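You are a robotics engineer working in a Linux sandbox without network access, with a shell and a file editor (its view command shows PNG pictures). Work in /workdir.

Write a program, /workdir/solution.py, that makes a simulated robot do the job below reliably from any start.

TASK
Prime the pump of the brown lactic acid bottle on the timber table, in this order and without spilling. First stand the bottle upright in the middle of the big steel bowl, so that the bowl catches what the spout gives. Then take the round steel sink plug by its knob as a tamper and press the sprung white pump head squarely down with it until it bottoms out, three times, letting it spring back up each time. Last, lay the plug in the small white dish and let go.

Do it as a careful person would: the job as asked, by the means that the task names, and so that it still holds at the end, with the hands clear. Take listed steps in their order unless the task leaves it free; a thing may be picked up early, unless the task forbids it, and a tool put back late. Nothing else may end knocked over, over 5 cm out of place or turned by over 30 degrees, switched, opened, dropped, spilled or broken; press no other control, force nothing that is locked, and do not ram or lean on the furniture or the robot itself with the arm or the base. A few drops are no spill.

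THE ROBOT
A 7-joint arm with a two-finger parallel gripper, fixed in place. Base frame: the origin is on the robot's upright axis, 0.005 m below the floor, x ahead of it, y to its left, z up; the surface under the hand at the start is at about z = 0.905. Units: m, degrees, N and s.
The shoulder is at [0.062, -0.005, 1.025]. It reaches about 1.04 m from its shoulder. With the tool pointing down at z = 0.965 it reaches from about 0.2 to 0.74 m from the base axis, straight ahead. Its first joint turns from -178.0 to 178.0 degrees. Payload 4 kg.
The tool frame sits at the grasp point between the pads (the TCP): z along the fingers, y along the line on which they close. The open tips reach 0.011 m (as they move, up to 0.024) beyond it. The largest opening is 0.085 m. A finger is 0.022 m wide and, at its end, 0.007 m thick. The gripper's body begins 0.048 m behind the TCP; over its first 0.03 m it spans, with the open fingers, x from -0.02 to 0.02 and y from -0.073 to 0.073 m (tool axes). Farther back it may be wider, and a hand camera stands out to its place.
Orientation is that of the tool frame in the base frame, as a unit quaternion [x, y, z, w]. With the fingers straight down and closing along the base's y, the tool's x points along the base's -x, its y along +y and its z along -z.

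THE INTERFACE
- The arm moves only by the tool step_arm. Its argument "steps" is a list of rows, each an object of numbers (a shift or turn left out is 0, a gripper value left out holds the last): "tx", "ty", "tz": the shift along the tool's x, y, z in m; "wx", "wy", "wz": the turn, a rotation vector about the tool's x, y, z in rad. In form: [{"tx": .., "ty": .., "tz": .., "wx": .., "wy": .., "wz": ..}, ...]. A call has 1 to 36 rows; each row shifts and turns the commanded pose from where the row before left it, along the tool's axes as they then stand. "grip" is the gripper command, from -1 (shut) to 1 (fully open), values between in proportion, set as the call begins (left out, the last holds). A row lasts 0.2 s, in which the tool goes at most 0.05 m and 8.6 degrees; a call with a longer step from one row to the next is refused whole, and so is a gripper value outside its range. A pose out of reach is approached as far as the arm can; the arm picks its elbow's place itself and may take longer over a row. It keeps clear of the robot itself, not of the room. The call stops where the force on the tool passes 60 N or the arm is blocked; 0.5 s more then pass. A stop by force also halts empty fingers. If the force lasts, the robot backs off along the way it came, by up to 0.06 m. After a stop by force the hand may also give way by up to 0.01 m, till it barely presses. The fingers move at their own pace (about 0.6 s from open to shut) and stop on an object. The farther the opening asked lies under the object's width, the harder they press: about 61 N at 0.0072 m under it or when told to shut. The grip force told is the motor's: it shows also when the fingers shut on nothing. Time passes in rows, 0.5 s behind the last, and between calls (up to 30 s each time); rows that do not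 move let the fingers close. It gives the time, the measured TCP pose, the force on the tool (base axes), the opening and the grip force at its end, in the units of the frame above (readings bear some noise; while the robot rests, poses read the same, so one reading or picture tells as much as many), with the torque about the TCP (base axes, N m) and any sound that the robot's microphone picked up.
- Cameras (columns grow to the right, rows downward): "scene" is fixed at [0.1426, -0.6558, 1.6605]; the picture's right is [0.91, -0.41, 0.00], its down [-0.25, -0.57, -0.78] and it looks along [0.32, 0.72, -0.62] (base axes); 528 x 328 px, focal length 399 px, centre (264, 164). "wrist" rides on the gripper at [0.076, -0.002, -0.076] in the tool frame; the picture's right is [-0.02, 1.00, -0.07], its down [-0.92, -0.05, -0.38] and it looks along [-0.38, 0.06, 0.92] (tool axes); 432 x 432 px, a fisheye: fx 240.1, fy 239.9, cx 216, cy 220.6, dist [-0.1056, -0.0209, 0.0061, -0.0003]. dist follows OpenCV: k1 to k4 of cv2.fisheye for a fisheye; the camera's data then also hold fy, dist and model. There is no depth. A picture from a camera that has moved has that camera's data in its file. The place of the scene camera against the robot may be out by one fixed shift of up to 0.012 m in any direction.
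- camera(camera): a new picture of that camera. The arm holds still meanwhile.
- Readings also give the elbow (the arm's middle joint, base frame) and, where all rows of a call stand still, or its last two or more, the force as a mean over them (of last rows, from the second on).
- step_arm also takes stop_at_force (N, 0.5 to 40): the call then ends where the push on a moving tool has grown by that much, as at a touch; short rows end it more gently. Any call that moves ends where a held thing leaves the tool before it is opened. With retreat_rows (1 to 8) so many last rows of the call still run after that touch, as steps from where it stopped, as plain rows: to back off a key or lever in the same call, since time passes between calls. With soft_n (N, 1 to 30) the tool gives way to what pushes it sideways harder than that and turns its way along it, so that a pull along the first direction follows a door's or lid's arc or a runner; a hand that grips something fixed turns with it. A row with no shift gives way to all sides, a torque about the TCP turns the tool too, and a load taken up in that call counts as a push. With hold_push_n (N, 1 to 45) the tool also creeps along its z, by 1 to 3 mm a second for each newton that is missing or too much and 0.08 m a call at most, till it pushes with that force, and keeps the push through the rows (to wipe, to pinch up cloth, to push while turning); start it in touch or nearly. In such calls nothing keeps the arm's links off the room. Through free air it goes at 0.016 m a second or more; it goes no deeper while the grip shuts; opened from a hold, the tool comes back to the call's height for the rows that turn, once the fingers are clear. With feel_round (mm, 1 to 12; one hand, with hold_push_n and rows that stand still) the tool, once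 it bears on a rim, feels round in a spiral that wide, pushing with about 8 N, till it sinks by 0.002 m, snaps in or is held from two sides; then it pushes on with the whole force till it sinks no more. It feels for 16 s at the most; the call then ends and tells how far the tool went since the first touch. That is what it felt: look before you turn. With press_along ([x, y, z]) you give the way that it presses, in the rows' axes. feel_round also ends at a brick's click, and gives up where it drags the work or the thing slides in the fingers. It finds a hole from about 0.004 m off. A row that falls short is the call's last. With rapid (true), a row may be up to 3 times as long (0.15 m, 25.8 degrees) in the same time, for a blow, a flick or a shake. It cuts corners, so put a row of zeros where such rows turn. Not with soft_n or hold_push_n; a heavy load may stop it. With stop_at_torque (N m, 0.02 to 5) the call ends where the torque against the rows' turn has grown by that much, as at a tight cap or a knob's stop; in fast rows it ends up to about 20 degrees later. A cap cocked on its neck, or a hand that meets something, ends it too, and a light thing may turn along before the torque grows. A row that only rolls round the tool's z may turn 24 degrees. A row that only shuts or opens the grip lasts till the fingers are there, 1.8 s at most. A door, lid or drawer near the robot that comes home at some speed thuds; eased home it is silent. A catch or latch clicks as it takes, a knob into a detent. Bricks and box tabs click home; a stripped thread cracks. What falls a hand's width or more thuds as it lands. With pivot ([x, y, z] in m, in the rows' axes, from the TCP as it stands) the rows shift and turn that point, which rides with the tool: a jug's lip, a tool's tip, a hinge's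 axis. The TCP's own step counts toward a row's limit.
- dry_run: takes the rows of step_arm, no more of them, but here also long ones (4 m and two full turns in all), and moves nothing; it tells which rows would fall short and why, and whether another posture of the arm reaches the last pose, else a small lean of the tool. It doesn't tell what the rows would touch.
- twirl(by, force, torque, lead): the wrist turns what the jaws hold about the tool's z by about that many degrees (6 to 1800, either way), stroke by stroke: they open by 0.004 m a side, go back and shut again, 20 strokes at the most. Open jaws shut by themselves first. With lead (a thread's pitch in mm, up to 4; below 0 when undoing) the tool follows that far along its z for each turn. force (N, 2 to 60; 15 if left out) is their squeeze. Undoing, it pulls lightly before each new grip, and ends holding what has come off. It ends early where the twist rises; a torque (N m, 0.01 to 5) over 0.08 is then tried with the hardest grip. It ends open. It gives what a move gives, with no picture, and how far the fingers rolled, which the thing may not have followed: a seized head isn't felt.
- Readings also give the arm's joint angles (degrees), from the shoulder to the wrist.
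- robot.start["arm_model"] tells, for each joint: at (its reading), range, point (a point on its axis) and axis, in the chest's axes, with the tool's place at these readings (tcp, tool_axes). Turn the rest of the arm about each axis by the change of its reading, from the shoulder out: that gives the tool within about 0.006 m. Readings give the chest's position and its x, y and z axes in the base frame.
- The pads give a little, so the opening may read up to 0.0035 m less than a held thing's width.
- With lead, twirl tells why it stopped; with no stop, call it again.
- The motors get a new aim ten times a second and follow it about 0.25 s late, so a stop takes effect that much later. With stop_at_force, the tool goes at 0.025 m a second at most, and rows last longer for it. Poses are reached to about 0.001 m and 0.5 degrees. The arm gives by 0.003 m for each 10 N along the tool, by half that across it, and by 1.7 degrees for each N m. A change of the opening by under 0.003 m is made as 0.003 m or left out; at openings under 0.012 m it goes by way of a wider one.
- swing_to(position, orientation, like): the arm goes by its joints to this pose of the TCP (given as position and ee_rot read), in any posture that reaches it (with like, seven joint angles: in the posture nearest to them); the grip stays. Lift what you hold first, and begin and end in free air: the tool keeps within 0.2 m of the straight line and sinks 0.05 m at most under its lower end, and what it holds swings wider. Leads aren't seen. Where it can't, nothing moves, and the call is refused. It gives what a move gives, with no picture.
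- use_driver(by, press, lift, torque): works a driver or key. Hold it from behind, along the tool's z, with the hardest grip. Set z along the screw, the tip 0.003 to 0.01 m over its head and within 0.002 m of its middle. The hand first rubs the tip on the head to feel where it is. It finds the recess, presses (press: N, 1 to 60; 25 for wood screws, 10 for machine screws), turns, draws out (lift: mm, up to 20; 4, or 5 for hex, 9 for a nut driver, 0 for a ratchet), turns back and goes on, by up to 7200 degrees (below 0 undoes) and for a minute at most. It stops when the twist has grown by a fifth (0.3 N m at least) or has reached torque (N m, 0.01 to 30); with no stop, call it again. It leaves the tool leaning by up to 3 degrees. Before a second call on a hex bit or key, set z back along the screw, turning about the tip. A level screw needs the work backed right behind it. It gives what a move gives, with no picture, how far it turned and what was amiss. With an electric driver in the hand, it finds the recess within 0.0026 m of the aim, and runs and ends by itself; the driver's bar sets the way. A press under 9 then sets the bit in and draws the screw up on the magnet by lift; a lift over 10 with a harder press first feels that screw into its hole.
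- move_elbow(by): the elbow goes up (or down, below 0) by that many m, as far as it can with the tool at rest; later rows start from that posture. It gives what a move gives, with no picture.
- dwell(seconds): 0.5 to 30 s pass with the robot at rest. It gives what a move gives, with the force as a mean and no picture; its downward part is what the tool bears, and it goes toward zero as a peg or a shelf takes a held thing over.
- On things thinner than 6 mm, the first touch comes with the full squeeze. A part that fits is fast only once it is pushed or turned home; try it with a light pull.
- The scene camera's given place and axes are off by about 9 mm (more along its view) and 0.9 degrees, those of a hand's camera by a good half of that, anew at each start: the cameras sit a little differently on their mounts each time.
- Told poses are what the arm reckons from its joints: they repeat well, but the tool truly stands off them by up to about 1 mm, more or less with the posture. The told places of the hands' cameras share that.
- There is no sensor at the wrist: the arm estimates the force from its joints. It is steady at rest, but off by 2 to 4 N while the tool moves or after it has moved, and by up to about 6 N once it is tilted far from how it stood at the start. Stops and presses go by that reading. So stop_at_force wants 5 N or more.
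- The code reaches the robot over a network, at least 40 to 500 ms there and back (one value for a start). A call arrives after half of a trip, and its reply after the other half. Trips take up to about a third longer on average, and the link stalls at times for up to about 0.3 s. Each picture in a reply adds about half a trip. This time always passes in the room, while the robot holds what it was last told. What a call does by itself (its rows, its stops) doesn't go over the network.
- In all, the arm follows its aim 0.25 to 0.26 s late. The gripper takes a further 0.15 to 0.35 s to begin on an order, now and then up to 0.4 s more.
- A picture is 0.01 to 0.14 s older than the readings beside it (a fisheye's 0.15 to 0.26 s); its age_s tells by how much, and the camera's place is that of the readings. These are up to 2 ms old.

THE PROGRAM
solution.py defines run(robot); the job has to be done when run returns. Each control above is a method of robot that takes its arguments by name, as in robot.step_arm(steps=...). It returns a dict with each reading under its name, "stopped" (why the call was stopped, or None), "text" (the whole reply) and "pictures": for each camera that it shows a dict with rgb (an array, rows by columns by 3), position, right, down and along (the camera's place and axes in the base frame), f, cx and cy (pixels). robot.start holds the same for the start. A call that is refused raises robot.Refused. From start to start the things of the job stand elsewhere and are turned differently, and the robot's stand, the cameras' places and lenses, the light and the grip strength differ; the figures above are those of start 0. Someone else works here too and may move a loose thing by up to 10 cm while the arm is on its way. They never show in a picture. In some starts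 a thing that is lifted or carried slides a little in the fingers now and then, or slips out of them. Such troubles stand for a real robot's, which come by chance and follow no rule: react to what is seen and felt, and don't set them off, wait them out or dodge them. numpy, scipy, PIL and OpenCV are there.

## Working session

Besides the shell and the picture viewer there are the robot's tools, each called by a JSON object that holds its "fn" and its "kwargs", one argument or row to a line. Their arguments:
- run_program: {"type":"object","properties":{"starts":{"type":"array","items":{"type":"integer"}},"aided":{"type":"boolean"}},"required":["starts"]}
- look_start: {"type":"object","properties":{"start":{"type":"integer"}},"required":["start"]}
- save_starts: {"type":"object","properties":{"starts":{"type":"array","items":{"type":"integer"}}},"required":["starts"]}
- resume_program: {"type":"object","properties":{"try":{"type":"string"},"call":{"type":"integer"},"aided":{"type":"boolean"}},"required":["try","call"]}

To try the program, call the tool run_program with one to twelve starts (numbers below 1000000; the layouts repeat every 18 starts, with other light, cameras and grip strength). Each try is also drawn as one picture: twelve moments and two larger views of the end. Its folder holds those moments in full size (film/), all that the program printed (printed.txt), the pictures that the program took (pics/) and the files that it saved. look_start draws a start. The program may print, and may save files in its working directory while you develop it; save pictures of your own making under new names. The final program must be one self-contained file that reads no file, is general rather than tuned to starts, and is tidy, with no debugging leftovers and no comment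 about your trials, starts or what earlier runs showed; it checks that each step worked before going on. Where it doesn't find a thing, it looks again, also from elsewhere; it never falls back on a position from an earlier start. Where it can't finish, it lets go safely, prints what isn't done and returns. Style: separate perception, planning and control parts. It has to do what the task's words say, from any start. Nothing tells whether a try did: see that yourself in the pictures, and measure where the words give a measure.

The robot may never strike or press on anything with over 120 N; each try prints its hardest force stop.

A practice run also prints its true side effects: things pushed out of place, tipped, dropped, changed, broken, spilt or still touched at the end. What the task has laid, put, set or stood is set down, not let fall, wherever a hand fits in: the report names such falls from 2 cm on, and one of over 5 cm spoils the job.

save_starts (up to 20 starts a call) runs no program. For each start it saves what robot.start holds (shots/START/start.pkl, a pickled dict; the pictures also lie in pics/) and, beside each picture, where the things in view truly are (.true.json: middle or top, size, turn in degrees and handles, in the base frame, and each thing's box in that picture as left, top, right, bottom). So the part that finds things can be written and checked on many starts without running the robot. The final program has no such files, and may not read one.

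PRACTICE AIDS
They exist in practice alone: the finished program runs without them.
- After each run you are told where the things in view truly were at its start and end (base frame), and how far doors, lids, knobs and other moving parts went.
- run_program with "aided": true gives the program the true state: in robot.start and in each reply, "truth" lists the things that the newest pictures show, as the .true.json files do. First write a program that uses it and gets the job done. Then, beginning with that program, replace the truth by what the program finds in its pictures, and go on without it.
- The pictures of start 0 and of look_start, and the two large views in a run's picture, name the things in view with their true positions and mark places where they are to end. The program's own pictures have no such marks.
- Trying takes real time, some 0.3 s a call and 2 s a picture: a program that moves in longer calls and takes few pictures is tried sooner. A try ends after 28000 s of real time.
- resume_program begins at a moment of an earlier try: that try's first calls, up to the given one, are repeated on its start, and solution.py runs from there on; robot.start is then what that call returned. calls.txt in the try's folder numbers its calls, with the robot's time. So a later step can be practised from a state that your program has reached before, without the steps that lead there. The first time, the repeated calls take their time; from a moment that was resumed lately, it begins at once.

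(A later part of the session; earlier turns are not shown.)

```bash
cd /workdir && wc dev/p2_rest.py && sed -n 1,420p dev/p2_rest.py
```

```text
  710  3388 32472 dev/p2_rest.py


# ------------------------------------------------------------------------------------------------
# Planning
# ------------------------------------------------------------------------------------------------

@dataclass(frozen=True)
class Grip:
    """How a thing is handled: the bottle by the pump's fixed collar, the plug by its knob."""
    height: float       # of the gripped part over the foot
    width: float        # of the gripped part
    opening: float      # of the fingers on their way to and from it
    carry: float        # height of the foot over the table while it is carried
    slack: float        # how far it may slide down in the fingers


GRIPS = {BOTTLE: Grip(0.1165, 0.036, 0.07, 0.165, 0.013),
         PLUG: Grip(0.0232, 0.021, 0.045, 0.195, 0.009)}
SEAT_HEIGHT = {BOWL: 0.004, DISH: 0.0195}       # where the bottle and the plug come to rest
STOPS_OVER_SEAT = {BOWL: (0.115, 0.06, 0.025), DISH: (0.055, 0.025)}
STOPS_OVER_GRIP = (0.09, 0.05, 0.025, 0.0)
GRIP_POINT = (0, 0, 0.012)  # where a gripped part lies, in the tool frame
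CAMERA_BOX = ((0.055, 0.105), (-0.022, 0.022), (-0.11, -0.068))
FLANKS = list(itertools.product((-0.025, 0, 0.025), (-0.075, -0.06, 0.06, 0.075), (-0.07, -0.04)))
NOMINAL_TABLE = 0.90        # only for the first search; the true height is measured
CLEAR_HEIGHT = 0.22         # over the table, for the empty hand
SWING_HEIGHT = 0.28
LEANS = (20, 24, 27, 30)    # of the hand away from the robot; the camera then looks straight down
PEEK_ASIDE = {BOTTLE: 0.09, BOWL: 0.0, DISH: 0.1}   # a load stays this far off to be seen past
SEARCH_MIDDLE = np.array([0.55, 0.0, 0.0])
SEARCH_SPREAD = 0.75
SURVEYS = ((0.39, 0.36, (48, 24, 0, -24)),      # radius, height and headings of the hand
           (0.31, 0.32, (-35, -10, 15, 40, 62)),
           (0.54, 0.30, (55, 33, 11, -11, -33)))
CALIBRATION_VIEWS = ((0, 20, 0, 0.24),          # turn, lean, roll, camera's height over the pump
                     (50, 20, 20, 0.18), (0, 0, 0, 0.16), (-60, 20, -20, 0.18), (0, 45, 0, 0.18))


def hand_rotation(heading, lean, roll=0.0):
    """Fingers down and leaning toward the heading, with the camera on that side."""
    return (Rotation.from_euler("z", heading, degrees=True) * Rotation.from_quat([1, 0, 0, 0])
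            * Rotation.from_euler("YX", [lean, roll], degrees=True))


def ahead(heading):
    return np.array([np.cos(np.radians(heading)), np.sin(np.radians(heading)), 0.0])


def pose_with(tool_point, place, rotation):
    """The pose that brings a point of the tool frame to a place."""
    return Pose(place - rotation.apply(tool_point), rotation)


def between(a, b, part):
    turn = (b.rotation * a.rotation.inv()).as_rotvec()
    return Pose(a.position + part * (b.position - a.position),
                Rotation.from_rotvec(part * turn) * a.rotation)


def way_out(pose, bowl):
    """The shift straight back that takes a low hand with the plug from under the bowl's rim."""
    radius, height = bowl.rings[0]
    place = pose.to_base(GRIP_POINT)
    back = np.cross(pose.rotation.apply([0, 1, 0]), UP)
    needed = radius + 0.045 if place[2] < bowl.foot[2] + height else 0
    return back * next((by for by in np.arange(0, 0.08, 0.005)
                        if level_distance(place + by * back, bowl.foot) >= needed), 0)


def room_for_hand(pose, opening, bowl, obstacles):
    """The least gap between the hand and the bowl or other points on its way down to a pose."""
    hand = pose.to_base(np.vstack([*hand_boxes(opening), box_points(CAMERA_BOX)]))
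    out = way_out(pose, bowl)
    swept = np.vstack([hand + np.sign(height) * out + height * UP for height in STOPS_OVER_GRIP])
    radius, height = bowl.rings[0]
    across = np.linalg.norm((swept - bowl.foot)[:, :2], axis=1)
    over_rim = swept[:, 2] - bowl.foot[2] - height
    gaps = np.where(over_rim < 0, np.hypot(across, over_rim) - radius,
                    np.hypot(np.maximum(across - radius, 0), over_rim))
    return min([gaps.min()] + [np.linalg.norm(swept - point, axis=1).min() - 0.015
                               for point in obstacles])


class Planner:
    """Chooses poses of the hand that suit the arm and leave room for the things around."""

    def __init__(self, start, pose):
        model = start["arm_model"]
        shoulder, elbow, wrist = np.array(model["point"])[[1, 3, 5]]
        self.shoulder = shoulder + start["chest position"]
        self.arm_length = np.linalg.norm(elbow - shoulder) + np.linalg.norm(wrist - elbow)
        self.hand_length = np.linalg.norm(model["tcp"] - wrist)
        self.camera = pose.to_tool(start["pictures"]["wrist"]["position"])

    def heading_to(self, place):
        x, y, _ = place - self.shoulder
        return np.degrees(np.arctan2(y, x))

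    def plain_posture(self, pose):
        """Joint angles with the elbow up and the arm in one plane."""
        return [float(self.heading_to(pose.position)), 10, 0, 75, 0, 75, 0]

    def reaches(self, pose):
        stretch = np.linalg.norm(pose.to_base([0, 0, -self.hand_length]) - self.shoulder)
        return 0.36 < stretch / self.arm_length < 0.97

    def lean_for(self, *places):
        """The least lean with which the TCP gets to all of the places."""
        return next((lean for lean in LEANS if all(
            self.reaches(Pose(place, hand_rotation(self.heading_to(place), lean)))
            for place in places)), LEANS[-1])

    def within_reach(self, pose):
        """The pose, drawn toward the robot as far as needed."""
        back = -ahead(self.heading_to(pose.position))
        options = [pose.shifted(by * back) for by in np.arange(0, 0.3, 0.01)]
        return next(filter(self.reaches, options), pose)

    def survey(self, index, table):
        radius, height, headings = SURVEYS[index]
        return [Pose(self.shoulder + radius * ahead(heading), hand_rotation(heading, LEANS[0]))
                .at_height(table + height) for heading in headings]

    def calibration(self, bottle):
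        heading = self.heading_to(bottle.foot)
        return [self.within_reach(pose_with(self.camera, bottle.point(PUMP_TOP) + height * UP,
                                            hand_rotation(heading + turn, lean, roll)))
                for turn, lean, roll, height in CALIBRATION_VIEWS]

    def overhead(self, place, z):
        """The empty hand at height z, with the camera over the place."""
        rotation = hand_rotation(self.heading_to(place), LEANS[0])
        return self.within_reach(pose_with(self.camera, place, rotation).at_height(z))

    def peek(self, place, side, aside, z, lean):
        """The loaded hand at height z, so far aside from the place toward a side."""
        spot = place + (side - place) * aside / max(level_distance(side, place), 0.01)
        return self.within_reach(
            Pose(spot, hand_rotation(self.heading_to(spot), lean)).at_height(z))

    def roomy_rotation(self, view, thing, lean, bowl, obstacles, shunned):
        """The hand's rotation for gripping a thing that keeps it clear of what stands around.

        It differs from the shunned rotations, and the fingers stay on either side of a spout.
        """
        grip = GRIPS[thing.shape]
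        place = thing.point(grip.height)
        spout = spout_direction(view, thing) if thing.shape is BOTTLE else None
        liked = self.heading_to(place if spout is None else bowl.foot)
        view.hide(thing)

        def cost(turn):
            pose = pose_with(GRIP_POINT, place, hand_rotation(liked + turn, lean))
            squeeze = max(0.012 - room_for_hand(pose, grip.opening, bowl, obstacles), 0)
            out_of_reach = not (self.reaches(pose) and self.reaches(pose.shifted(0.11 * UP)))
            on_spout = spout is not None and abs(ahead(liked + turn) @ spout) < 0.9
            failed = sum((pose.rotation * other.inv()).magnitude() < 0.6 for other in shunned)
            return (turn / 120) ** 2 + 300 * squeeze + 5 * out_of_reach + 3 * on_spout + failed

        turns = np.arange(-150, 151, 10)
        rotations = [hand_rotation(liked + turn, lean) for turn in turns]
        flanks = np.array([place + rotation.apply(FLANKS) for rotation in rotations])
        return rotations[int(np.argmin(clutter(view, flanks) + list(map(cost, turns))))]


# ------------------------------------------------------------------------------------------------
# Control
# ------------------------------------------------------------------------------------------------

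ROW_TIME = 0.2
ROW_TURN = 8.0
ROWS_PER_CALL = 34
STILL_ROWS = [{"tx": 0.0}] * 2
FREE_SPEED, CARRY_SPEED, NEAR_SPEED, TOUCH_SPEED = 0.22, 0.12, 0.025, 0.008
BUMP_FORCE, TOUCH_FORCE = 7.0, 5.5
STIFFEST_PUMP = 45.0    # no pump takes more force than this to bottom out
FULL_FORCE = 53.0
PRESS_STEP = 0.005
MOST_GIVE = 0.029       # how far the tool may stay over its aim before a further small step


class Arm:
    """Moves the tool to poses of the base frame. Aim is the pose that is commanded."""

    def __init__(self, robot):
        self.robot = robot
        self.state = robot.start
        self.aim = self.pose

    @property
    def pose(self):
        return Pose(np.array(self.state["position"]), Rotation.from_quat(self.state["ee_rot"]))

    @property
    def opening(self):
        return self.state["opening"]

    @property
    def upward_force(self):
        return self.state.get("mean force", self.state["wrist_force"])[2]

    @property
    def resisted(self):
        """Whether the last call ended because the arm could push no farther."""
        return any(word in (self.state["stopped"] or "") for word in ("blocked", "force"))

    @property
    def twisted(self):
        return abs(self.state["joint angles"][2]) > 35

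    def picture(self):
        return self.robot.camera(camera="wrist")["pictures"]["wrist"]

    def grip(self, opening):
        command = float(np.clip(2 * opening / 0.085 - 1, -1, 1))
        self.state = self.robot.step_arm(steps=STILL_ROWS * 2, grip=command)

    def _rows(self, path):
        rows = []
        for a, b in zip([self.aim] + path, path):
            step = [*a.to_tool(b.position), *(a.rotation.inv() * b.rotation).as_rotvec()]
            rows.append(dict(zip(("tx", "ty", "tz", "wx", "wy", "wz"), map(float, step))))
        return rows

    def line(self, target, speed):
        """Poses for the rows of a straight move; a fast one begins and ends gently."""
        turn = np.degrees((target.rotation * self.aim.rotation.inv()).magnitude())
        rows = max(np.linalg.norm(target.position - self.aim.position) / (speed * ROW_TIME),
                   turn / ROW_TURN, 1)
        paces = [1.0] * int(np.ceil(rows))
        if speed > NEAR_SPEED:
            paces = [0.3, 0.7] + paces[1:] + [0.7, 0.3]
        return [between(self.aim, target, part) for part in np.cumsum(paces) / sum(paces)]

    def follow(self, path, **stops):
        """Go through the poses, a row for each. False if the arm was stopped or fell short."""
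        for first in range(0, len(path), ROWS_PER_CALL):
            part = path[first:first + ROWS_PER_CALL]
            self.state = self.robot.step_arm(steps=self._rows(part) + STILL_ROWS, **stops)
            if self.state["stopped"] or "out of reach" in self.state["text"]:
                self.aim = self.pose
                return False
            self.aim = part[-1]
        return True

    def move(self, target, speed, **stops):
        """Go straight to a pose in free air. False if the arm did not get there."""
        arrived = self.follow(self.line(target, speed), **stops)
        self.aim = between(self.aim, self.pose, 0.4)
        return arrived

    def can_go_straight(self, target):
        reply = self.robot.dry_run(steps=self._rows([target]))
        return "short by" not in reply["text"]

    def swing(self, target, posture):
        try:
            self.state = self.robot.swing_to(position=target.position.tolist(), like=posture,
                                             orientation=target.rotation.as_quat().tolist())
        except self.robot.Refused:
            return False
        self.aim = self.pose
        return not self.state["stopped"] and self.move(target, NEAR_SPEED)

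    def feel_toward(self, target, speed, force):
        """Go toward a pose until something is in the way, and tell whether something was.

        The force reading wanders while the arm moves, so a stop counts only if the tool gets no
        farther at the next try.
        """
        for attempt in range(5):
            before = self.pose.position
            if self.move(target, speed if attempt == 0 else TOUCH_SPEED, stop_at_force=force):
                return False
            if attempt > 0 and np.linalg.norm(self.pose.position - before) < 0.002:
                break
        return True


class Press:
    """Presses the pump home. The first stroke feels its way, and later ones repeat it in one go."""

    def __init__(self, arm):
        self.arm = arm
        self.way = []                   # the aims of the last stroke, counted from its touch
        self.enough = STIFFEST_PUMP     # a force that is known to bottom the pump out

    def stroke(self, contact):
        """Press straight down through the expected pose of contact, and come back the same way.

        Gives the pose of contact as it was felt, or None if the pump did not bottom out.
        """
        arm = self.arm
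        start, rest = arm.aim, arm.upward_force
        path, depth, force = [], -np.inf, 0.0
        while force < self.enough and depth < PUMP_TRAVEL + 0.018:
            known_way = [pose.shifted(contact.position) for pose in self.way[len(path):]]
            part = known_way or self._deeper(contact, force)
            path += part
            if not arm.follow(part):
                resisted = arm.resisted
                arm.move(start, NEAR_SPEED)
                return self._remember(path, contact) if resisted else None
            earlier, depth = depth, contact.position[2] - arm.pose.position[2]
            force = arm.upward_force - rest
            if depth > 0.6 * PUMP_TRAVEL and depth - earlier < 0.0004:
                self.enough = min(self.enough, force - 3)
        arm.follow(path[-2::-1] + [start])
        felt = contact.shifted((PUMP_TRAVEL - depth) * UP)
        return self._remember(path, felt) if force >= self.enough else None

    def _deeper(self, contact, force):
        """Poses for the next part of a stroke, with the arm's sideways give and tilt steered out.

        An arm that has given far counts as blocked when a call ends, so from there on one last
        push brings the full force.
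        """
        pose, aim = self.arm.pose, self.arm.aim
        if pose.position[2] - aim.position[2] > MOST_GIVE:
            firm = between(pose, aim, FULL_FORCE / max(force, FULL_FORCE / 2))
            return self.arm.line(firm, NEAR_SPEED)
        error = (contact.position - pose.position) * [1, 1, 0]
        tilt = (contact.rotation * pose.rotation.inv()).as_rotvec()
        return [Pose(aim.position + 0.5 * error - PRESS_STEP * UP,
                     Rotation.from_rotvec(0.7 * tilt) * aim.rotation)]

    def _remember(self, path, contact):
        self.way = [pose.shifted(-contact.position) for pose in path]
        return contact


# ------------------------------------------------------------------------------------------------
# The job
# ------------------------------------------------------------------------------------------------

STROKES = 3
MOST_SETBACKS = 10
MOVED = 0.005           # a thing seen this far from where it was has been moved
WELL_CENTRED = 0.007    # the bottle's distance from the bowl's middle once it is set down
STILL_CAUGHT = 0.012    # up to this distance the spout is over the bowl


class Setback(Exception):
    """A step went wrong in a way that a fresh attempt can mend."""


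@dataclass
class Load:
    """What the fingers hold."""
    thing: Thing        # as it stood before it was lifted
    home: Pose          # of the hand, to put it back
    lean: float
    foot: np.ndarray    # in the tool frame

    @property
    def slide(self):
        return self.thing.foot[2] - self.home.to_base(self.foot)[2]


class Job:
    """Runs the steps in their order and checks each of them."""

    def __init__(self, robot):
        self.arm = Arm(robot)
        self.press = Press(self.arm)
        self.planner = Planner(robot.start, self.arm.pose)
        self.mount = np.zeros(6)
        self.cast = np.ones(3)
        self.table = NOMINAL_TABLE
        self.things = {}
        self.spout = []         # points along it, once the bottle is in the bowl
        self.bumped = []        # rotations in which the hand met something since its last grip
        self.load = None
        self.bottle_stands = False
        self.strokes = 0
        self.plug_laid = False

    def steps_left(self):
        steps = ((self.bottle_stands, self.stand_bottle, "standing the bottle in the bowl"),
                 (self.strokes == STROKES, self.prime_pump,
                  f"{STROKES - self.strokes} of the {STROKES} pump strokes"),
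                 (self.plug_laid, self.lay_plug, "laying the plug in the dish"))
        return [(step, words) for done, step, words in steps if not done]

    def work(self):
        setbacks = 0
        while self.steps_left():
            step = self.steps_left()[0][0] if self.things else self.measure_scene
            try:
                step()
            except Setback as setback:
                setbacks += 1
                if setbacks > MOST_SETBACKS:
                    raise Trouble(setback) from setback
                print(f"Trying again: {setback}.")

    # Steps

    def measure_scene(self):
        """Find the things, then view the pump from several sides to calibrate the hand camera."""
        groups = self.survey()
        self.mount, self.table, things, _ = adjust(groups, self.mount)
        bottle, bowl = things[:2]
        far_sightings = len(groups[0])
        for pose in [self.planner.overhead(bowl.foot, self.table + SWING_HEIGHT),
                     *self.planner.calibration(bottle)]:
            self.arm.move(pose, FREE_SPEED)
            view = self.look()
            for group, thing in zip(groups, things):
                if level_distance(view.origin, thing.foot) < view.origin[2] - self.table:
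                    seen = confirm(view, thing, free_height=True)
                    group += [seen] if seen else search(view, thing, 0.015, free_height=True)[:1]
            self.mount, self.table, things, misfits = adjust(groups, self.mount)
        if len(groups[0]) < far_sightings + 4 or max(itertools.chain(*misfits)) > 2.5:
            self.mount, self.table = np.zeros(6), NOMINAL_TABLE
            raise Setback("the views of the table do not agree")
        self.things = {thing.shape: thing.at([*thing.foot[:2], self.table]) for thing in things}

    def stand_bottle(self):
        self.pick(BOTTLE)
```

```bash
cd /workdir && sed -n '421,$p' dev/p2_rest.py; cat dev/p3_debug.py; cat dev/build.sh
```

```text
        self.set_down_in(BOWL)
        bottle = self.inspect_bottle(WELL_CENTRED)
        self.spout = spout_points(self.look(), bottle)

    def prime_pump(self):
        self.pick(PLUG)
        bottle = self.inspect_bottle(STILL_CAUGHT)
        while self.strokes < STROKES:
            self.check_slide()
            self.stroke(bottle)
            bottle = self.inspect_bottle(STILL_CAUGHT)
            if not any(head_is_up(self.look(), bottle) for _ in range(4)):
                raise Trouble("the pump head has not sprung back up")

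    def stroke(self, bottle):
        """Press the pump home once. Where it bottoms out also tells how low the plug hangs."""
        rotation = hand_rotation(self.planner.heading_to(bottle.foot), self.load.lean)
        contact = pose_with(self.load.foot, bottle.point(PUMP_TOP), rotation)
        self.go(contact.shifted(0.03 * UP))
        self.go(contact.shifted(0.012 * UP))
        felt = self.press.stroke(contact)
        if felt is None:
            raise Setback("the pump head did not bottom out")
        self.strokes += 1
        self.load.foot = felt.to_tool(bottle.point(PUMP_TOP))

    def lay_plug(self):
        if not self.holds(PLUG):
            self.pick(PLUG)
        self.set_down_in(DISH)
        for height in (0.15, CLEAR_HEIGHT, SWING_HEIGHT):
            self.go(self.planner.within_reach(self.arm.aim.at_height(self.table + height)))
            if plug_shows_in(self.look(), self.things[DISH]):
                break
        else:
            raise Setback("the plug does not show in the dish")
        self.plug_laid = True
        self.inspect_bottle(STILL_CAUGHT)

    # Looking

    def look(self, sought=None):
        """A new view, less the parts that hide the sought shape. It also tracks a held thing."""
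        view = View(self.arm.picture(), self.arm.pose, self.arm.opening, self.mount, self.cast)
        if self.load:
            expected = self.load.thing.at(view.pose.to_base(self.load.foot))
            slides = np.arange(0, 0.015 if self.grips_right_part() else 0.05, 0.006)
            over_dish = level_distance(expected.foot, self.things[DISH].foot) < 0.06
            held = None if over_dish else sight_held(view, expected, slides)
            if held:
                self.load.foot = view.pose.to_tool(held.foot)
            view.hide(held or expected)
        if sought in (PLUG, DISH):
            view.hide(self.things[BOWL])
        return view

    def survey(self):
        """Sightings of the bottle, the bowl, the plug and the dish from high over the table."""
        views = []
        for index in range(len(SURVEYS)):
            poses = self.planner.survey(index, self.table)
            any(self.swing(pose) for pose in poses)
            self.cast = self.cast * self.look().colour_cast()
            for pose in poses:
                self.arm.move(pose, FREE_SPEED)
                views.append(self.look())
            found = {shape: agreeing_sightings(views, Thing(shape, SEARCH_MIDDLE + self.table * UP),
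                                               SEARCH_SPREAD)
                     for shape in (BOTTLE, BOWL, PLUG, DISH)}
            missing = [shape.name for shape, group in found.items() if len(group) < 2]
            if not missing:
                return list(found.values())
        raise Trouble(f"the {' and the '.join(missing)} could not be found")

    def look_for(self, shape, place):
        """A view from high over a place. On its way to the dish, a load stays over the table."""
        if self.load:
            side = self.things[BOWL].foot if shape is DISH else self.planner.shoulder
            self.travel(self.planner.peek(place, side, PEEK_ASIDE[shape], self.clear_height(),
                                          self.load.lean))
        else:
            self.travel(self.planner.overhead(place, self.table + SWING_HEIGHT))
        return self.look(shape)

    def guesses(self, thing):
        """The thing where it was last seen, then its likes around there, then farther off."""
        yield thing
        nearby = [(thing.foot + 0.07 * side, 0.16) for side in (np.zeros(3), *level_directions(3))]
        afar = [(pose.position, 0.4) for pose in self.planner.survey(2, self.table)]
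        for place, spread in nearby + afar:
            view = self.look_for(thing.shape, place)
            for seen in search(view, thing.at([*place[:2], thing.foot[2]]), spread)[:2]:
                yield seen.thing

    def locate(self, shape):
        """The thing as a view from over it shows it, and that view."""
        for guess in self.guesses(self.things[shape]):
            view = self.look_for(shape, guess.foot)
            seen = confirm(view, guess)
            if seen:
                self.things[shape] = seen.thing
                return seen.thing, view
        raise Trouble(f"the {shape.name} could not be found again")

    def recheck(self, shape):
        """The thing as a new view shows it, provided that it has stayed where it was."""
        thing = self.things[shape]
        view = self.look(shape)
        seen = fit_outline(view, thing)
        if not seen or seen.support < 0.4 or level_distance(seen.thing.foot, thing.foot) > MOVED:
            raise Setback(f"the {shape.name} does not show where it was")
        self.things[shape] = seen.thing
        return seen.thing

    def inspect_bottle(self, tolerance):
        """The bottle, once it is seen upright in the middle of the bowl."""
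        bottle, view = self.locate(BOTTLE)
        upright = not leans(view, bottle)
        view.hide(bottle)
        seen = confirm(view, self.things[BOWL])
        bowl = self.things[BOWL] = seen.thing if seen else self.locate(BOWL)[0]
        self.bottle_stands = upright and level_distance(bottle.foot, bowl.foot) < tolerance
        if not self.bottle_stands:
            raise Setback("the bottle is not upright in the middle of the bowl")
        return bottle

    # Moving

    def clear_height(self):
        """The TCP's height at which the hand and its load pass over everything."""
        if self.load is None:
            return self.table + CLEAR_HEIGHT
        hang = -self.load.home.rotation.apply(self.load.foot)[2]
        return self.table + GRIPS[self.load.thing.shape].carry + hang

    def swing(self, pose):
        return self.arm.swing(pose, self.planner.plain_posture(pose))

    def go(self, pose):
        arrived = self.arm.move(pose, CARRY_SPEED if self.load else FREE_SPEED)
        self.check_hold()
        if not arrived:
            raise Setback("the arm did not get where it was sent")

    def rise(self):
        """Go straight up to the clear height, drawing in only where the reach ends."""
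        for z in (self.table + 0.15, self.clear_height()):
            if self.arm.aim.position[2] < z - 0.005:
                self.arm.move(self.planner.within_reach(self.arm.aim.at_height(z)), CARRY_SPEED)
                self.check_hold()

    def travel(self, pose):
        """Go over the things to a high pose, untwisting the arm where it needs that."""
        self.rise()
        if not self.arm.can_go_straight(pose):
            high = self.planner.within_reach(self.arm.aim.at_height(self.clear_height() + 0.06))
            self.arm.move(high, CARRY_SPEED)
            self.swing(high)
        self.go(pose)

    def creep(self, pose):
        """Go slowly to a pose near things, stopping at a touch."""
        touched = self.arm.feel_toward(pose, NEAR_SPEED, BUMP_FORCE)
        self.check_hold()
        if touched:
            self.bumped.append(pose.rotation)
            raise Setback("the hand met something on its way down")

    # Handling

    def grips_right_part(self):
        thing = self.load.thing
        return abs(self.arm.opening - GRIPS[thing.shape].width * thing.scale) < 0.0036

    def holds(self, shape):
        return self.load is not None and self.load.thing.shape is shape and self.grips_right_part()

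    def check_hold(self):
        if self.load and not self.grips_right_part():
            raise Setback(f"the {self.load.thing.shape.name} has slipped from the grip")

    def check_slide(self):
        if self.load.slide > GRIPS[self.load.thing.shape].slack:
            raise Setback(f"the {self.load.thing.shape.name} has slid down in the fingers")

    def pick(self, shape):
        """Come down on the thing in stages, looking at each, then grip and lift it."""
        grip = GRIPS[shape]
        if self.holds(shape) and self.load.slide <= grip.slack:
            return
        self.free_hand()
        thing, view = self.locate(shape)
        if self.arm.twisted:
            self.swing(self.arm.aim)
        bowl = self.things[BOWL]
        lean = self.planner.lean_for(bowl.foot + 0.25 * UP, thing.point(grip.height) + 0.12 * UP,
                                     self.things[DISH].foot + 0.15 * UP)
        rotation = self.planner.roomy_rotation(view, thing, lean, bowl, self.spout, self.bumped)
        out = way_out(pose_with(GRIP_POINT, thing.point(grip.height), rotation), bowl)
        self.arm.grip(grip.opening)
        for height in STOPS_OVER_GRIP:
            place = thing.point(grip.height) + np.sign(height) * out + height * UP
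            pose = pose_with(GRIP_POINT, place, rotation)
            if height == STOPS_OVER_GRIP[0]:
                self.travel(self.planner.within_reach(pose.at_height(self.clear_height())))
                self.go(pose)
            else:
                self.creep(pose)
            hidden_by_rim = height == 0 and level_distance(place, bowl.foot) < 0.15
            thing = thing if hidden_by_rim else self.recheck(shape)
        self.arm.grip(0.0)
        self.bumped = []
        foot = self.arm.pose.to_tool(thing.foot) * [1, 0, 1]
        self.load = Load(thing, self.arm.pose.shifted(out), lean, foot)
        self.check_hold()
        self.go(self.arm.aim.shifted(out + 0.03 * UP))
        self.look()
        self.check_slide()

    def set_down_in(self, shape):
        """Lower the load into the middle of the bowl or dish until that bears it, and let go."""
        vessel, view = self.locate(shape)
        rotation = hand_rotation(self.planner.heading_to(vessel.foot), self.load.lean)
        if shape is DISH:
            view.hide(vessel)
            seated = self.load.thing.at(vessel.point(SEAT_HEIGHT[DISH]))
            rotation = self.planner.roomy_rotation(view, seated, self.load.lean, self.things[BOWL],
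                                                   self.spout, self.bumped)

        def over_seat(height):
            place = vessel.point(SEAT_HEIGHT[shape]) + height * UP
            return pose_with(self.load.foot, place, rotation)

        self.go(self.planner.within_reach(over_seat(0.125)))
        for height in STOPS_OVER_SEAT[shape]:
            self.creep(over_seat(height))
            vessel = self.recheck(shape)
        self.arm.move(over_seat(STOPS_OVER_SEAT[shape][-1] - 0.004), NEAR_SPEED)
        borne = self.arm.feel_toward(over_seat(-0.025), TOUCH_SPEED, TOUCH_FORCE)
        if not borne:
            raise Setback(f"the {shape.name} was not felt under the {self.load.thing.shape.name}")
        self.let_go(vessel.point(SEAT_HEIGHT[shape])[2])

    def let_go(self, support):
        """Open the fingers round a load that rests at the height of support, and draw them off."""
        thing = self.load.thing
        self.things[thing.shape] = thing.at([*self.arm.pose.to_base(self.load.foot)[:2], support])
        self.load = None
        self.arm.grip(GRIPS[thing.shape].opening)
        out = way_out(self.arm.aim, self.things[BOWL])
        self.arm.move(self.arm.aim.shifted(out + 0.06 * UP), CARRY_SPEED)

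    def free_hand(self):
        """Put whatever the fingers still hold back where it was taken, and lift the hand clear."""
        if self.load:
            load = self.load
            if self.arm.opening > 0.005:
                self.put_back()
            away = level_distance(self.arm.pose.position, load.home.position) > 0.02
            self.let_go(self.table if away else load.thing.foot[2])
        self.rise()

    def put_back(self):
        home = self.load.home
        if level_distance(self.arm.pose.position, home.position) > 0.005:
            for pose in (self.arm.aim, home):
                self.arm.move(self.planner.within_reach(pose.at_height(self.clear_height())),
                              CARRY_SPEED)
        self.look()
        lowest = home.position[2] + max(self.load.slide, 0) + 0.002
        if self.grips_right_part() or self.load.thing.shape is PLUG:
            if self.arm.pose.position[2] > lowest + 0.015:
                self.arm.feel_toward(home.at_height(lowest + 0.01), NEAR_SPEED, BUMP_FORCE)
            self.arm.feel_toward(home.shifted(-0.02 * UP), TOUCH_SPEED, TOUCH_FORCE)
        else:
            # The fingers have the pump head, and bearing down on it would work the pump.
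            lowest = max(lowest, home.position[2] + 0.025)
            if self.arm.pose.position[2] > lowest:
                self.arm.move(home.at_height(lowest), TOUCH_SPEED, stop_at_force=TOUCH_FORCE)


def run(robot):
    job = Job(robot)
    try:
        job.work()
        print("Done: the bottle is in the bowl, its pump is primed and the plug is in the dish.")
    except (Trouble, robot.Refused) as trouble:
        left = ", ".join(words for _, words in job.steps_left()) or "the last check"
        print(f"Stopped: {trouble}. Not done: {left}.")
        job.free_hand()


# ---- development logging
import pickle as _pickle, inspect as _inspect
_run = run
class _Spy:
    def __init__(s, robot): s.r=robot; s.start=robot.start; s.Refused=robot.Refused; s.out=[]; s.log=[]; s.last=robot.start
    def __getattr__(s, name):
        def call(**kw):
            r=getattr(s.r,name)(**kw)
            f=_inspect.currentframe().f_back; st=[]; job=None
            while f:
                if isinstance(f.f_locals.get('self'),Job): job=f.f_locals['self']; st.append(f.f_code.co_name)
                f=f.f_back
            tag='/'.join(x for x in st[::-1] if x!='work')
            if name=='camera':
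                r2=dict(r); r2['state']={k:v for k,v in s.last.items() if k!='pictures'}; r2['tag']=tag
                r2['job']=dict(mount=job.mount,table=job.table,things={k.name:(t.foot,t.scale) for k,t in job.things.items()},load=job.load and (job.load.thing.shape.name,job.load.foot))
                s.out.append(f"PIC {len(s.log)} {tag} "+' '.join(f"{k.name}{np.round(t.foot,4).tolist()}" for k,t in job.things.items())+(f" load{np.round(job.load.foot*1e3,1).tolist()} slide {job.load.slide*1e3:.1f}" if job.load else '')); s.log.append(r2)
            elif name=='dry_run': s.out.append('dry '+r['text'][:100].replace('\n',' '))
            else:
                s.last=r
                s.out.append(f"{name[:5]} {tag} t{r['clock']} {r['position']} q{r['ee_rot']} F{r.get('mean force',r['wrist_force'])} o{r['opening']} g{r['gripper_force']} J{np.round(r['joint angles']).astype(int).tolist()} {(r['stopped'] or '')[:50]} "+' '.join(f'{k}:{v}' for k,v in r.items() if 'reach' in k or 'sound' in k or 'hear' in k))
            return r
        return call
def run(robot):
    spy=_Spy(robot)
    try: _run(spy)
    finally:
        _pickle.dump(spy.log,open('log.pkl','wb')); open('out.txt','w').write('\n'.join(spy.out)+'\n')
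cd /workdir/dev; cat p1_perception.py p2_rest.py > sol.py
if [ "$1" = final ]; then cp sol.py ../solution.py; else cat sol.py p3_debug.py > ../solution.py; fi
python3 -c "import sol"; awk 'length>100{print FILENAME": "FNR}' sol.py
```

{"fn": "run_program", "kwargs": {
  "starts": [67,51,55,70]
}}

```text
start 67: the program ran to its end; ended at 226 s after 139 calls; force stops 0; side effects: none; picture: runs/029_start67/film.png
truly, at the start (base frame, m): lactic acid bottle middle [0.408, -0.24, 0.958], turned -93.0 degrees; kitchen bowl top [0.414, -0.035, 0.903], turned 13.0 degrees; plug middle [0.336, 0.173, 0.912], turned 130.0 degrees; acid pump middle [0.393, -0.239, 1.044], slid to -0.0 (shut 0.0, open 0.013); weighing dish middle [0.425, 0.347, 0.911], turned 163.0 degrees; mixing bowl middle [0.414, -0.035, 0.944], turned 13.0 degrees; rinse beaker middle [0.602, 0.431, 0.947], turned -169.0 degrees; pH meter middle [0.653, 0.304, 0.911], turned 153.0 degrees
truly, at the end (base frame, m): lactic acid bottle middle [0.416, -0.036, 0.962], turned -92.0 degrees; plug middle [0.425, 0.347, 0.931], turned 106.0 degrees; acid pump middle [0.401, -0.035, 1.048], slid to -0.0 (shut 0.0, open 0.013); weighing dish middle [0.425, 0.347, 0.911], turned 164.0 degrees; acid pump collar middle [0.416, -0.036, 0.969], turned -92.0 degrees; mixing bowl middle [0.414, -0.035, 0.944], turned 13.0 degrees
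truly, parts that move: acid pump slides from 0 (shut) to 13 (open) mm: -0 at the start, -0 to 13 on the way, -0 at the end; calibration key slides from 0 (shut) to 2 (open) mm: -0 at the start, -0 to -0 on the way, -0 at the end; pH meter switch slides from 0 (shut) to 8 (open) mm: 0 at the start, 0 to 0 on the way, 0 at the end; kitchen scale tare button slides from 0 (shut) to 2 (open) mm: -0 at the start, -0 to -0 on the way, -0 at the end
Done: the bottle is in the bowl, its pump is primed and the plug is in the dish.

start 51: the program ran to its end; ended at 241 s after 144 calls; force stops 0; side effects: none; picture: runs/029_start51/film.png
truly, at the start (base frame, m): lactic acid bottle middle [0.496, -0.178, 0.952], turned -86.0 degrees; kitchen bowl top [0.597, 0.033, 0.896], turned 103.0 degrees; plug middle [0.631, 0.229, 0.906], turned 170.0 degrees; acid pump middle [0.481, -0.179, 1.037], slid to -0.0 (shut 0.0, open 0.013); weighing dish middle [0.38, 0.421, 0.904], turned 128.0 degrees; acid pump collar middle [0.496, -0.178, 0.958], turned -86.0 degrees; mixing bowl middle [0.597, 0.033, 0.938], turned 103.0 degrees
truly, at the end (base frame, m): lactic acid bottle middle [0.598, 0.033, 0.956], turned -85.0 degrees; plug middle [0.382, 0.422, 0.925], turned -121.0 degrees; acid pump middle [0.584, 0.032, 1.041], slid to -0.0 (shut 0.0, open 0.013); weighing dish middle [0.382, 0.422, 0.904], turned 128.0 degrees; acid pump collar middle [0.598, 0.033, 0.962], turned -85.0 degrees; mixing bowl middle [0.597, 0.032, 0.938], turned 103.0 degrees; calibration key middle [0.626, 0.341, 0.918], slid to -0.0 (shut 0.0, open 0.002); pH meter middle [0.609, 0.343, 0.904], turned 173.0 degrees
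truly, parts that move: acid pump slides from 0 (shut) to 13 (open) mm: -0 at the start, -0 to 13 on the way, -0 at the end; calibration key slides from 0 (shut) to 2 (open) mm: -0 at the start, -0 to -0 on the way, -0 at the end; pH meter switch slides from 0 (shut) to 8 (open) mm: 0 at the start, 0 to 0 on the way, 0 at the end
Done: the bottle is in the bowl, its pump is primed and the plug is in the dish.

start 55: the program ran to its end; ended at 287 s after 143 calls; force stops 0; side effects: none; picture: runs/029_start55/film.png
truly, at the start (base frame, m): lactic acid bottle middle [0.543, -0.171, 0.955], turned -89.0 degrees; kitchen bowl top [0.734, 0.012, 0.9], turned -180.0 degrees; plug middle [0.401, 0.202, 0.909], turned -66.0 degrees; acid pump middle [0.528, -0.172, 1.041], slid to -0.0 (shut 0.0, open 0.013); weighing dish middle [0.434, 0.481, 0.908], turned 71.0 degrees; acid pump collar middle [0.543, -0.171, 0.962], turned -89.0 degrees
truly, at the end (base frame, m): lactic acid bottle middle [0.739, 0.012, 0.959], turned -78.0 degrees; plug middle [0.434, 0.482, 0.928], turned -54.0 degrees; acid pump middle [0.724, 0.009, 1.045], slid to -0.0 (shut 0.0, open 0.013); weighing dish middle [0.434, 0.482, 0.908], turned 71.0 degrees; acid pump collar middle [0.739, 0.012, 0.966], turned -78.0 degrees; mixing bowl middle [0.735, 0.012, 0.941], turned -180.0 degrees; beer goblet middle [0.823, -0.237, 0.97], turned -170.0 degrees; coaster middle [0.823, -0.237, 0.897], turned -177.0 degrees; calibration key middle [0.686, 0.335, 0.921], slid to -0.0 (shut 0.0, open 0.002); pH meter middle [0.671, 0.326, 0.908], turned -148.0 degrees
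truly, parts that move: acid pump slides from 0 (shut) to 13 (open) mm: -0 at the start, -0 to 13 on the way, -0 at the end; calibration key slides from 0 (shut) to 2 (open) mm: -0 at the start, -0 to -0 on the way, -0 at the end; pH meter switch slides from 0 (shut) to 8 (open) mm: 0 at the start, 0 to 0 on the way, 0 at the end; kitchen scale tare button slides from 0 (shut) to 2 (open) mm: -0 at the start, -0 to -0 on the way, -0 at the end
Done: the bottle is in the bowl, its pump is primed and the plug is in the dish.

start 70: the program ran to its end; ended at 214 s after 142 calls; force stops 0; side effects: none; picture: runs/029_start70/film.png
truly, at the start (base frame, m): lactic acid bottle middle [0.472, -0.293, 0.96], turned -102.0 degrees; kitchen bowl top [0.666, -0.129, 0.905], turned -179.0 degrees; plug middle [0.399, 0.174, 0.914], turned -128.0 degrees; acid pump middle [0.458, -0.29, 1.046], slid to -0.0 (shut 0.0, open 0.013); weighing dish middle [0.544, 0.195, 0.913], turned -30.0 degrees; rinse beaker middle [0.705, 0.362, 0.949], turned -156.0 degrees
truly, at the end (base frame, m): lactic acid bottle middle [0.672, -0.131, 0.964], turned -92.0 degrees; plug middle [0.544, 0.196, 0.934], turned -157.0 degrees; acid pump middle [0.657, -0.13, 1.05], slid to -0.0 (shut 0.0, open 0.013); weighing dish middle [0.544, 0.196, 0.913], turned -31.0 degrees; acid pump collar middle [0.672, -0.131, 0.971], turned -92.0 degrees; mixing bowl middle [0.671, -0.13, 0.946], turned -178.0 degrees; calibration key middle [0.731, 0.144, 0.926], slid to -0.0 (shut 0.0, open 0.002); beer goblet middle [0.715, -0.439, 0.975], turned 178.0 degrees; pH meter middle [0.716, 0.135, 0.913], turned -150.0 degrees; beer goblet middle [0.599, -0.479, 0.975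], turned -178.0 degrees; coaster middle [0.715, -0.439, 0.902], turned 171.0 degrees
truly, parts that move: acid pump slides from 0 (shut) to 13 (open) mm: -0 at the start, -0 to 13 on the way, -0 at the end; calibration key slides from 0 (shut) to 2 (open) mm: -0 at the start, -0 to -0 on the way, -0 at the end; pH meter switch slides from 0 (shut) to 8 (open) mm: 0 at the start, 0 to 0 on the way, 0 at the end
Done: the bottle is in the bowl, its pump is primed and the plug is in the dish.
```

```bash
cd /workdir && cat dev/slides.py; python3 dev/slides.py '029'; grep -n "stroke" runs/029_start70/out.txt | grep -v PIC | cut -c1-230
```

```text
import re,sys,glob,itertools
for f in sorted(glob.glob(f'/workdir/runs/{sys.argv[1]}*/out.txt')):
    T=open(f).read().split('\n'); op=[];bot=[];cur=[];dish='';bowl='';tab=None;g=0;Fb=[];gz=0
    for l in T:
        if l.startswith('PIC'):
            m=re.search(r'bowl\[[^,]*,[^,]*, ([\d.]+)',l); tab=float(m.group(1)) if m else tab; continue
        m=re.match(r'\S+ (\S+) t\S+ \[[^,]*,[^,]*, ([\d.]+)\].* F\[[^,]*,[^,]*, ([-\d.]+)\] o([\d.]+) g([\d.]+)',l)
        if not m: continue
        tag=m.group(1); z,F,o,gg=map(float,m.groups()[1:])
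        if gg>10 and o<.025 and not tag.startswith('stand'): op.append(round(o*1e3,1)); g=gg
        if re.fullmatch(r'prime_pump(/stroke)?',tag): cur.append((z,F))
        elif cur:
            zb=min(cur)[0]; bot.append(round((zb-tab)*1e3-181,1)); Fb.append((round(min(F for z,F in cur if z<zb+.0004)),round(max(F for z,F in cur)))); cur=[]
        if tag=='lay_plug/set_down_in': dish=round((z-tab)*1e3-54,1)
        if tag=='stand_bottle/set_down_in': bowl=round((z-tab)*1e3-132.5,1)
    print(f.split('/')[3][9:],'g',round(g),'bowl',bowl,[k for k,_ in itertools.groupby(op)],bot[:5],'dish',dish,Fb[:1],'BLOCKED' if any('blocked' in l for l in T) else '','THUD' if any('thud' in l for l in T) else '')
51 g 54 bowl 0.4 [20.9, 20.3, 20.0] [-1.3, -1.5, -1.3] dish -0.7 [(43, 54)]  
55 g 65 bowl 0.5 [20.7] [-0.6, 9.7, 7.6] dish -1.2 [(35, 54)] BLOCKED 
67 g 52 bowl 0.2 [20.5, 20.0] [-0.5, -0.3, 4.8] dish 5.0 [(26, 34)]  
70 g 36 bowl 0.7 [20.4, 20.0, 19.6, 20.0] [0.1, 9.2, 10.1] dish 4.4 [(44, 53)] BLOCKED 
86:step_ prime_pump/stroke/go t131.2 [0.6616, -0.1288, 1.124] q[0.979, -0.102, 0.174, 0.02] F[-0.96, 0.66, 0.13] o0.02 g36.0 J[-12, 28, -1, 59, 0, 73, 0]  
87:step_ prime_pump/stroke/go t132.9 [0.662, -0.1293, 1.1062] q[0.98, -0.102, 0.171, 0.015] F[0.8, 1.02, -0.57] o0.02 g35.6 J[-13, 28, -1, 62, 0, 70, 0]  
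88:step_ prime_pump/stroke t134.1 [0.6616, -0.128, 1.1021] q[0.98, -0.098, 0.174, 0.019] F[0.95, 0.29, 1.97] o0.02 g35.7 J[-13, 28, -1, 64, 0, 69, 0]  
89:step_ prime_pump/stroke t135.3 [0.6623, -0.1284, 1.1004] q[0.979, -0.102, 0.175, 0.017] F[0.28, -0.88, 6.89] o0.02 g35.9 J[-13, 28, -1, 64, 0, 68, 0]  
90:step_ prime_pump/stroke t136.4 [0.6623, -0.1285, 1.0985] q[0.979, -0.102, 0.176, 0.016] F[-0.5, 0.44, 9.87] o0.02 g35.9 J[-13, 28, -1, 64, 0, 68, 0]  
91:step_ prime_pump/stroke t137.6 [0.6627, -0.1281, 1.097] q[0.979, -0.097, 0.179, 0.019] F[-0.69, 1.01, 12.64] o0.02 g35.1 J[-13, 27, -1, 65, 0, 67, 1]  
92:step_ prime_pump/stroke t138.7 [0.6629, -0.1284, 1.0953] q[0.979, -0.101, 0.175, 0.019] F[-0.01, 1.42, 16.97] o0.02 g35.5 J[-13, 28, -1, 64, 0, 68, 0]  
93:step_ prime_pump/stroke t140.0 [0.6631, -0.1287, 1.0934] q[0.979, -0.101, 0.174, 0.018] F[-1.68, -0.02, 22.08] o0.02 g35.9 J[-13, 28, -1, 65, 0, 67, 0]  
94:step_ prime_pump/stroke t141.1 [0.6633, -0.1286, 1.0919] q[0.979, -0.101, 0.177, 0.018] F[-2.43, 1.2, 25.5] o0.02 g36.1 J[-13, 28, -1, 65, 0, 67, 0]  
95:step_ prime_pump/stroke t142.3 [0.6633, -0.1286, 1.0903] q[0.979, -0.101, 0.178, 0.017] F[1.05, 0.14, 29.05] o0.02 g35.7 J[-13, 28, -1, 66, 0, 66, 0]  
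96:step_ prime_pump/stroke t143.4 [0.6636, -0.1288, 1.0881] q[0.979, -0.1, 0.176, 0.018] F[1.07, 1.15, 32.5] o0.02 g35.1 J[-13, 28, -1, 66, 0, 66, 0]  
97:step_ prime_pump/stroke t144.6 [0.6635, -0.1287, 1.0866] q[0.979, -0.099, 0.178, 0.019] F[-0.39, 1.23, 34.89] o0.02 g36.3 J[-13, 28, -1, 66, 0, 66, 0]  
98:step_ prime_pump/stroke t146.3 [0.6636, -0.1288, 1.0807] q[0.98, -0.099, 0.171, 0.018] F[1.81, 0.73, 43.82] o0.0196 g36.0 J[-13, 28, -1, 66, 0, 66, 0]  
99:step_ prime_pump/stroke t148.2 [0.6646, -0.1289, 1.0902] q[0.979, -0.098, 0.177, 0.019] F[1.82, 0.42, 52.95] o0.0196 g35.9 J[-13, 28, -1, 65, 0, 66, 1] stopped in row 4: the arm was blocked; the command 
100:step_ prime_pump/stroke t149.9 [0.6622, -0.1287, 1.0948] q[0.981, -0.103, 0.164, 0.017] F[-0.64, 1.8, 0.47] o0.0196 g35.5 J[-12, 29, 0, 63, 0, 70, 0]  
106:step_ prime_pump/stroke/go t156.9 [0.6654, -0.1295, 1.1207] q[0.98, -0.098, 0.172, 0.017] F[0.0, 1.34, -0.53] o0.0196 g35.9 J[-12, 28, 0, 59, 0, 73, 1]  
107:step_ prime_pump/stroke/go t158.7 [0.6645, -0.1293, 1.1041] q[0.98, -0.102, 0.172, 0.018] F[0.31, -0.23, 0.14] o0.0196 g35.9 J[-12, 28, 0, 62, 0, 70, 0]  
108:step_ prime_pump/stroke t163.3 [0.6663, -0.1298, 1.0898] q[0.979, -0.101, 0.176, 0.019] F[-0.46, 2.02, 55.52] o0.0196 g35.5 J[-12, 28, 0, 65, 0, 67, 0] stopped in row 18: the arm was blocked; the comman 
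109:step_ prime_pump/stroke t165.1 [0.664, -0.1292, 1.0945] q[0.981, -0.101, 0.167, 0.017] F[-0.57, -0.75, 0.26] o0.0196 g35.6 J[-12, 28, 0, 63, 0, 69, 0]  
115:step_ prime_pump/stroke/go t172.1 [0.6663, -0.1291, 1.1204] q[0.98, -0.101, 0.173, 0.019] F[0.94, 1.0, 0.47] o0.0196 g35.4 J[-12, 28, 0, 59, 0, 73, 1]  
116:step_ prime_pump/stroke/go t173.8 [0.6665, -0.1293, 1.1035] q[0.98, -0.101, 0.173, 0.019] F[0.49, -0.31, 0.32] o0.0196 g35.7 J[-12, 28, 0, 62, 0, 70, 1]  
117:step_ prime_pump/stroke t178.4 [0.668, -0.1298, 1.0907] q[0.979, -0.1, 0.175, 0.019] F[-0.78, 2.42, 54.41] o0.0196 g35.8 J[-12, 28, 0, 64, 0, 67, 1] stopped in row 18: the arm was blocked; the comman 
118:step_ prime_pump/stroke t180.0 [0.6659, -0.1292, 1.0937] q[0.981, -0.1, 0.167, 0.018] F[0.83, -0.23, 2.08] o0.0196 g35.7 J[-12, 29, 0, 63, 0, 69, 1]  
```

```bash
cd /workdir && grep -n "prime_pump/pick" runs/029_start67/out.txt | cut -c1-260; cat runs/029_start*/printed.txt
```

```text
65:step_ prime_pump/pick/locate/look_for/travel/go t109.9 [0.2975, 0.145, 1.1775] q[0.944, 0.28, 0.169, -0.051] F[-0.76, 0.17, 0.22] o0.0705 g0.1 J[-11, -22, -21, 100, -16, 81, 23]  
66:PIC 23 prime_pump/pick/locate/look_for/look bottle[0.4162, -0.0351, 0.902] bowl[0.415, -0.0345, 0.898] plug[0.3364, 0.174, 0.898] dish[0.4251, 0.3476, 0.898]
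67:step_ prime_pump/pick t112.2 [0.2976, 0.1449, 1.1775] q[0.944, 0.28, 0.169, -0.051] F[-0.61, 0.03, 0.38] o0.0451 g0.0 J[-11, -22, -21, 100, -16, 81, 23]  
69:step_ prime_pump/pick/travel/go t114.7 [0.3347, 0.171, 1.1183] q[0.881, 0.44, 0.156, -0.077] F[-0.01, -0.56, -0.83] o0.0451 g0.0 J[-5, -12, -20, 106, -17, 70, 42]  
70:step_ prime_pump/pick/go t117.0 [0.3343, 0.1709, 1.0226] q[0.881, 0.44, 0.155, -0.078] F[-1.29, 0.19, 0.37] o0.0451 g0.0 J[-4, -8, -22, 122, -18, 51, 45]  
71:PIC 24 prime_pump/pick/recheck/look bottle[0.4162, -0.0351, 0.902] bowl[0.415, -0.0345, 0.898] plug[0.3367, 0.1739, 0.898] dish[0.4251, 0.3476, 0.898]
72:step_ prime_pump/pick/creep t120.1 [0.334, 0.1697, 0.9825] q[0.881, 0.44, 0.156, -0.077] F[-0.82, -0.03, 0.5] o0.0451 g0.1 J[-3, -5, -22, 127, -19, 42, 46]  
73:PIC 25 prime_pump/pick/recheck/look bottle[0.4162, -0.0351, 0.902] bowl[0.415, -0.0345, 0.898] plug[0.336, 0.1738, 0.898] dish[0.4251, 0.3476, 0.898]
74:step_ prime_pump/pick/creep t122.7 [0.3336, 0.1699, 0.9573] q[0.881, 0.44, 0.156, -0.077] F[-0.98, 0.0, 0.21] o0.0451 g0.0 J[-2, -2, -23, 131, -20, 36, 47]  
75:PIC 26 prime_pump/pick/recheck/look bottle[0.4162, -0.0351, 0.902] bowl[0.415, -0.0345, 0.898] plug[0.3358, 0.1735, 0.898] dish[0.4251, 0.3476, 0.898]
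76:step_ prime_pump/pick/creep t125.0 [0.3331, 0.1703, 0.932] q[0.881, 0.44, 0.155, -0.078] F[-0.71, 0.95, 0.09] o0.0451 g0.0 J[-1, 1, -24, 134, -20, 29, 47]  
77:PIC 27 prime_pump/pick/recheck/look bottle[0.4162, -0.0351, 0.902] bowl[0.415, -0.0345, 0.898] plug[0.3359, 0.1737, 0.898] dish[0.4251, 0.3476, 0.898]
78:step_ prime_pump/pick t127.3 [0.3333, 0.1702, 0.9324] q[0.881, 0.44, 0.155, -0.078] F[-0.84, 0.82, 0.55] o0.0205 g51.3 J[-2, 1, -24, 134, -20, 29, 47]  
79:step_ prime_pump/pick/go t129.3 [0.3334, 0.1701, 0.9628] q[0.881, 0.44, 0.156, -0.077] F[-0.68, 0.62, -1.07] o0.0205 g51.7 J[-2, -3, -23, 130, -20, 37, 46]  
80:PIC 28 prime_pump/pick/look bottle[0.4162, -0.0351, 0.902] bowl[0.415, -0.0345, 0.898] plug[0.3358, 0.1735, 0.898] dish[0.4251, 0.3476, 0.898] load[-7.9, 0.0, 33.7] slide -0.0
Done: the bottle is in the bowl, its pump is primed and the plug is in the dish.
Done: the bottle is in the bowl, its pump is primed and the plug is in the dish.
Done: the bottle is in the bowl, its pump is primed and the plug is in the dish.
Done: the bottle is in the bowl, its pump is primed and the plug is in the dish.
```

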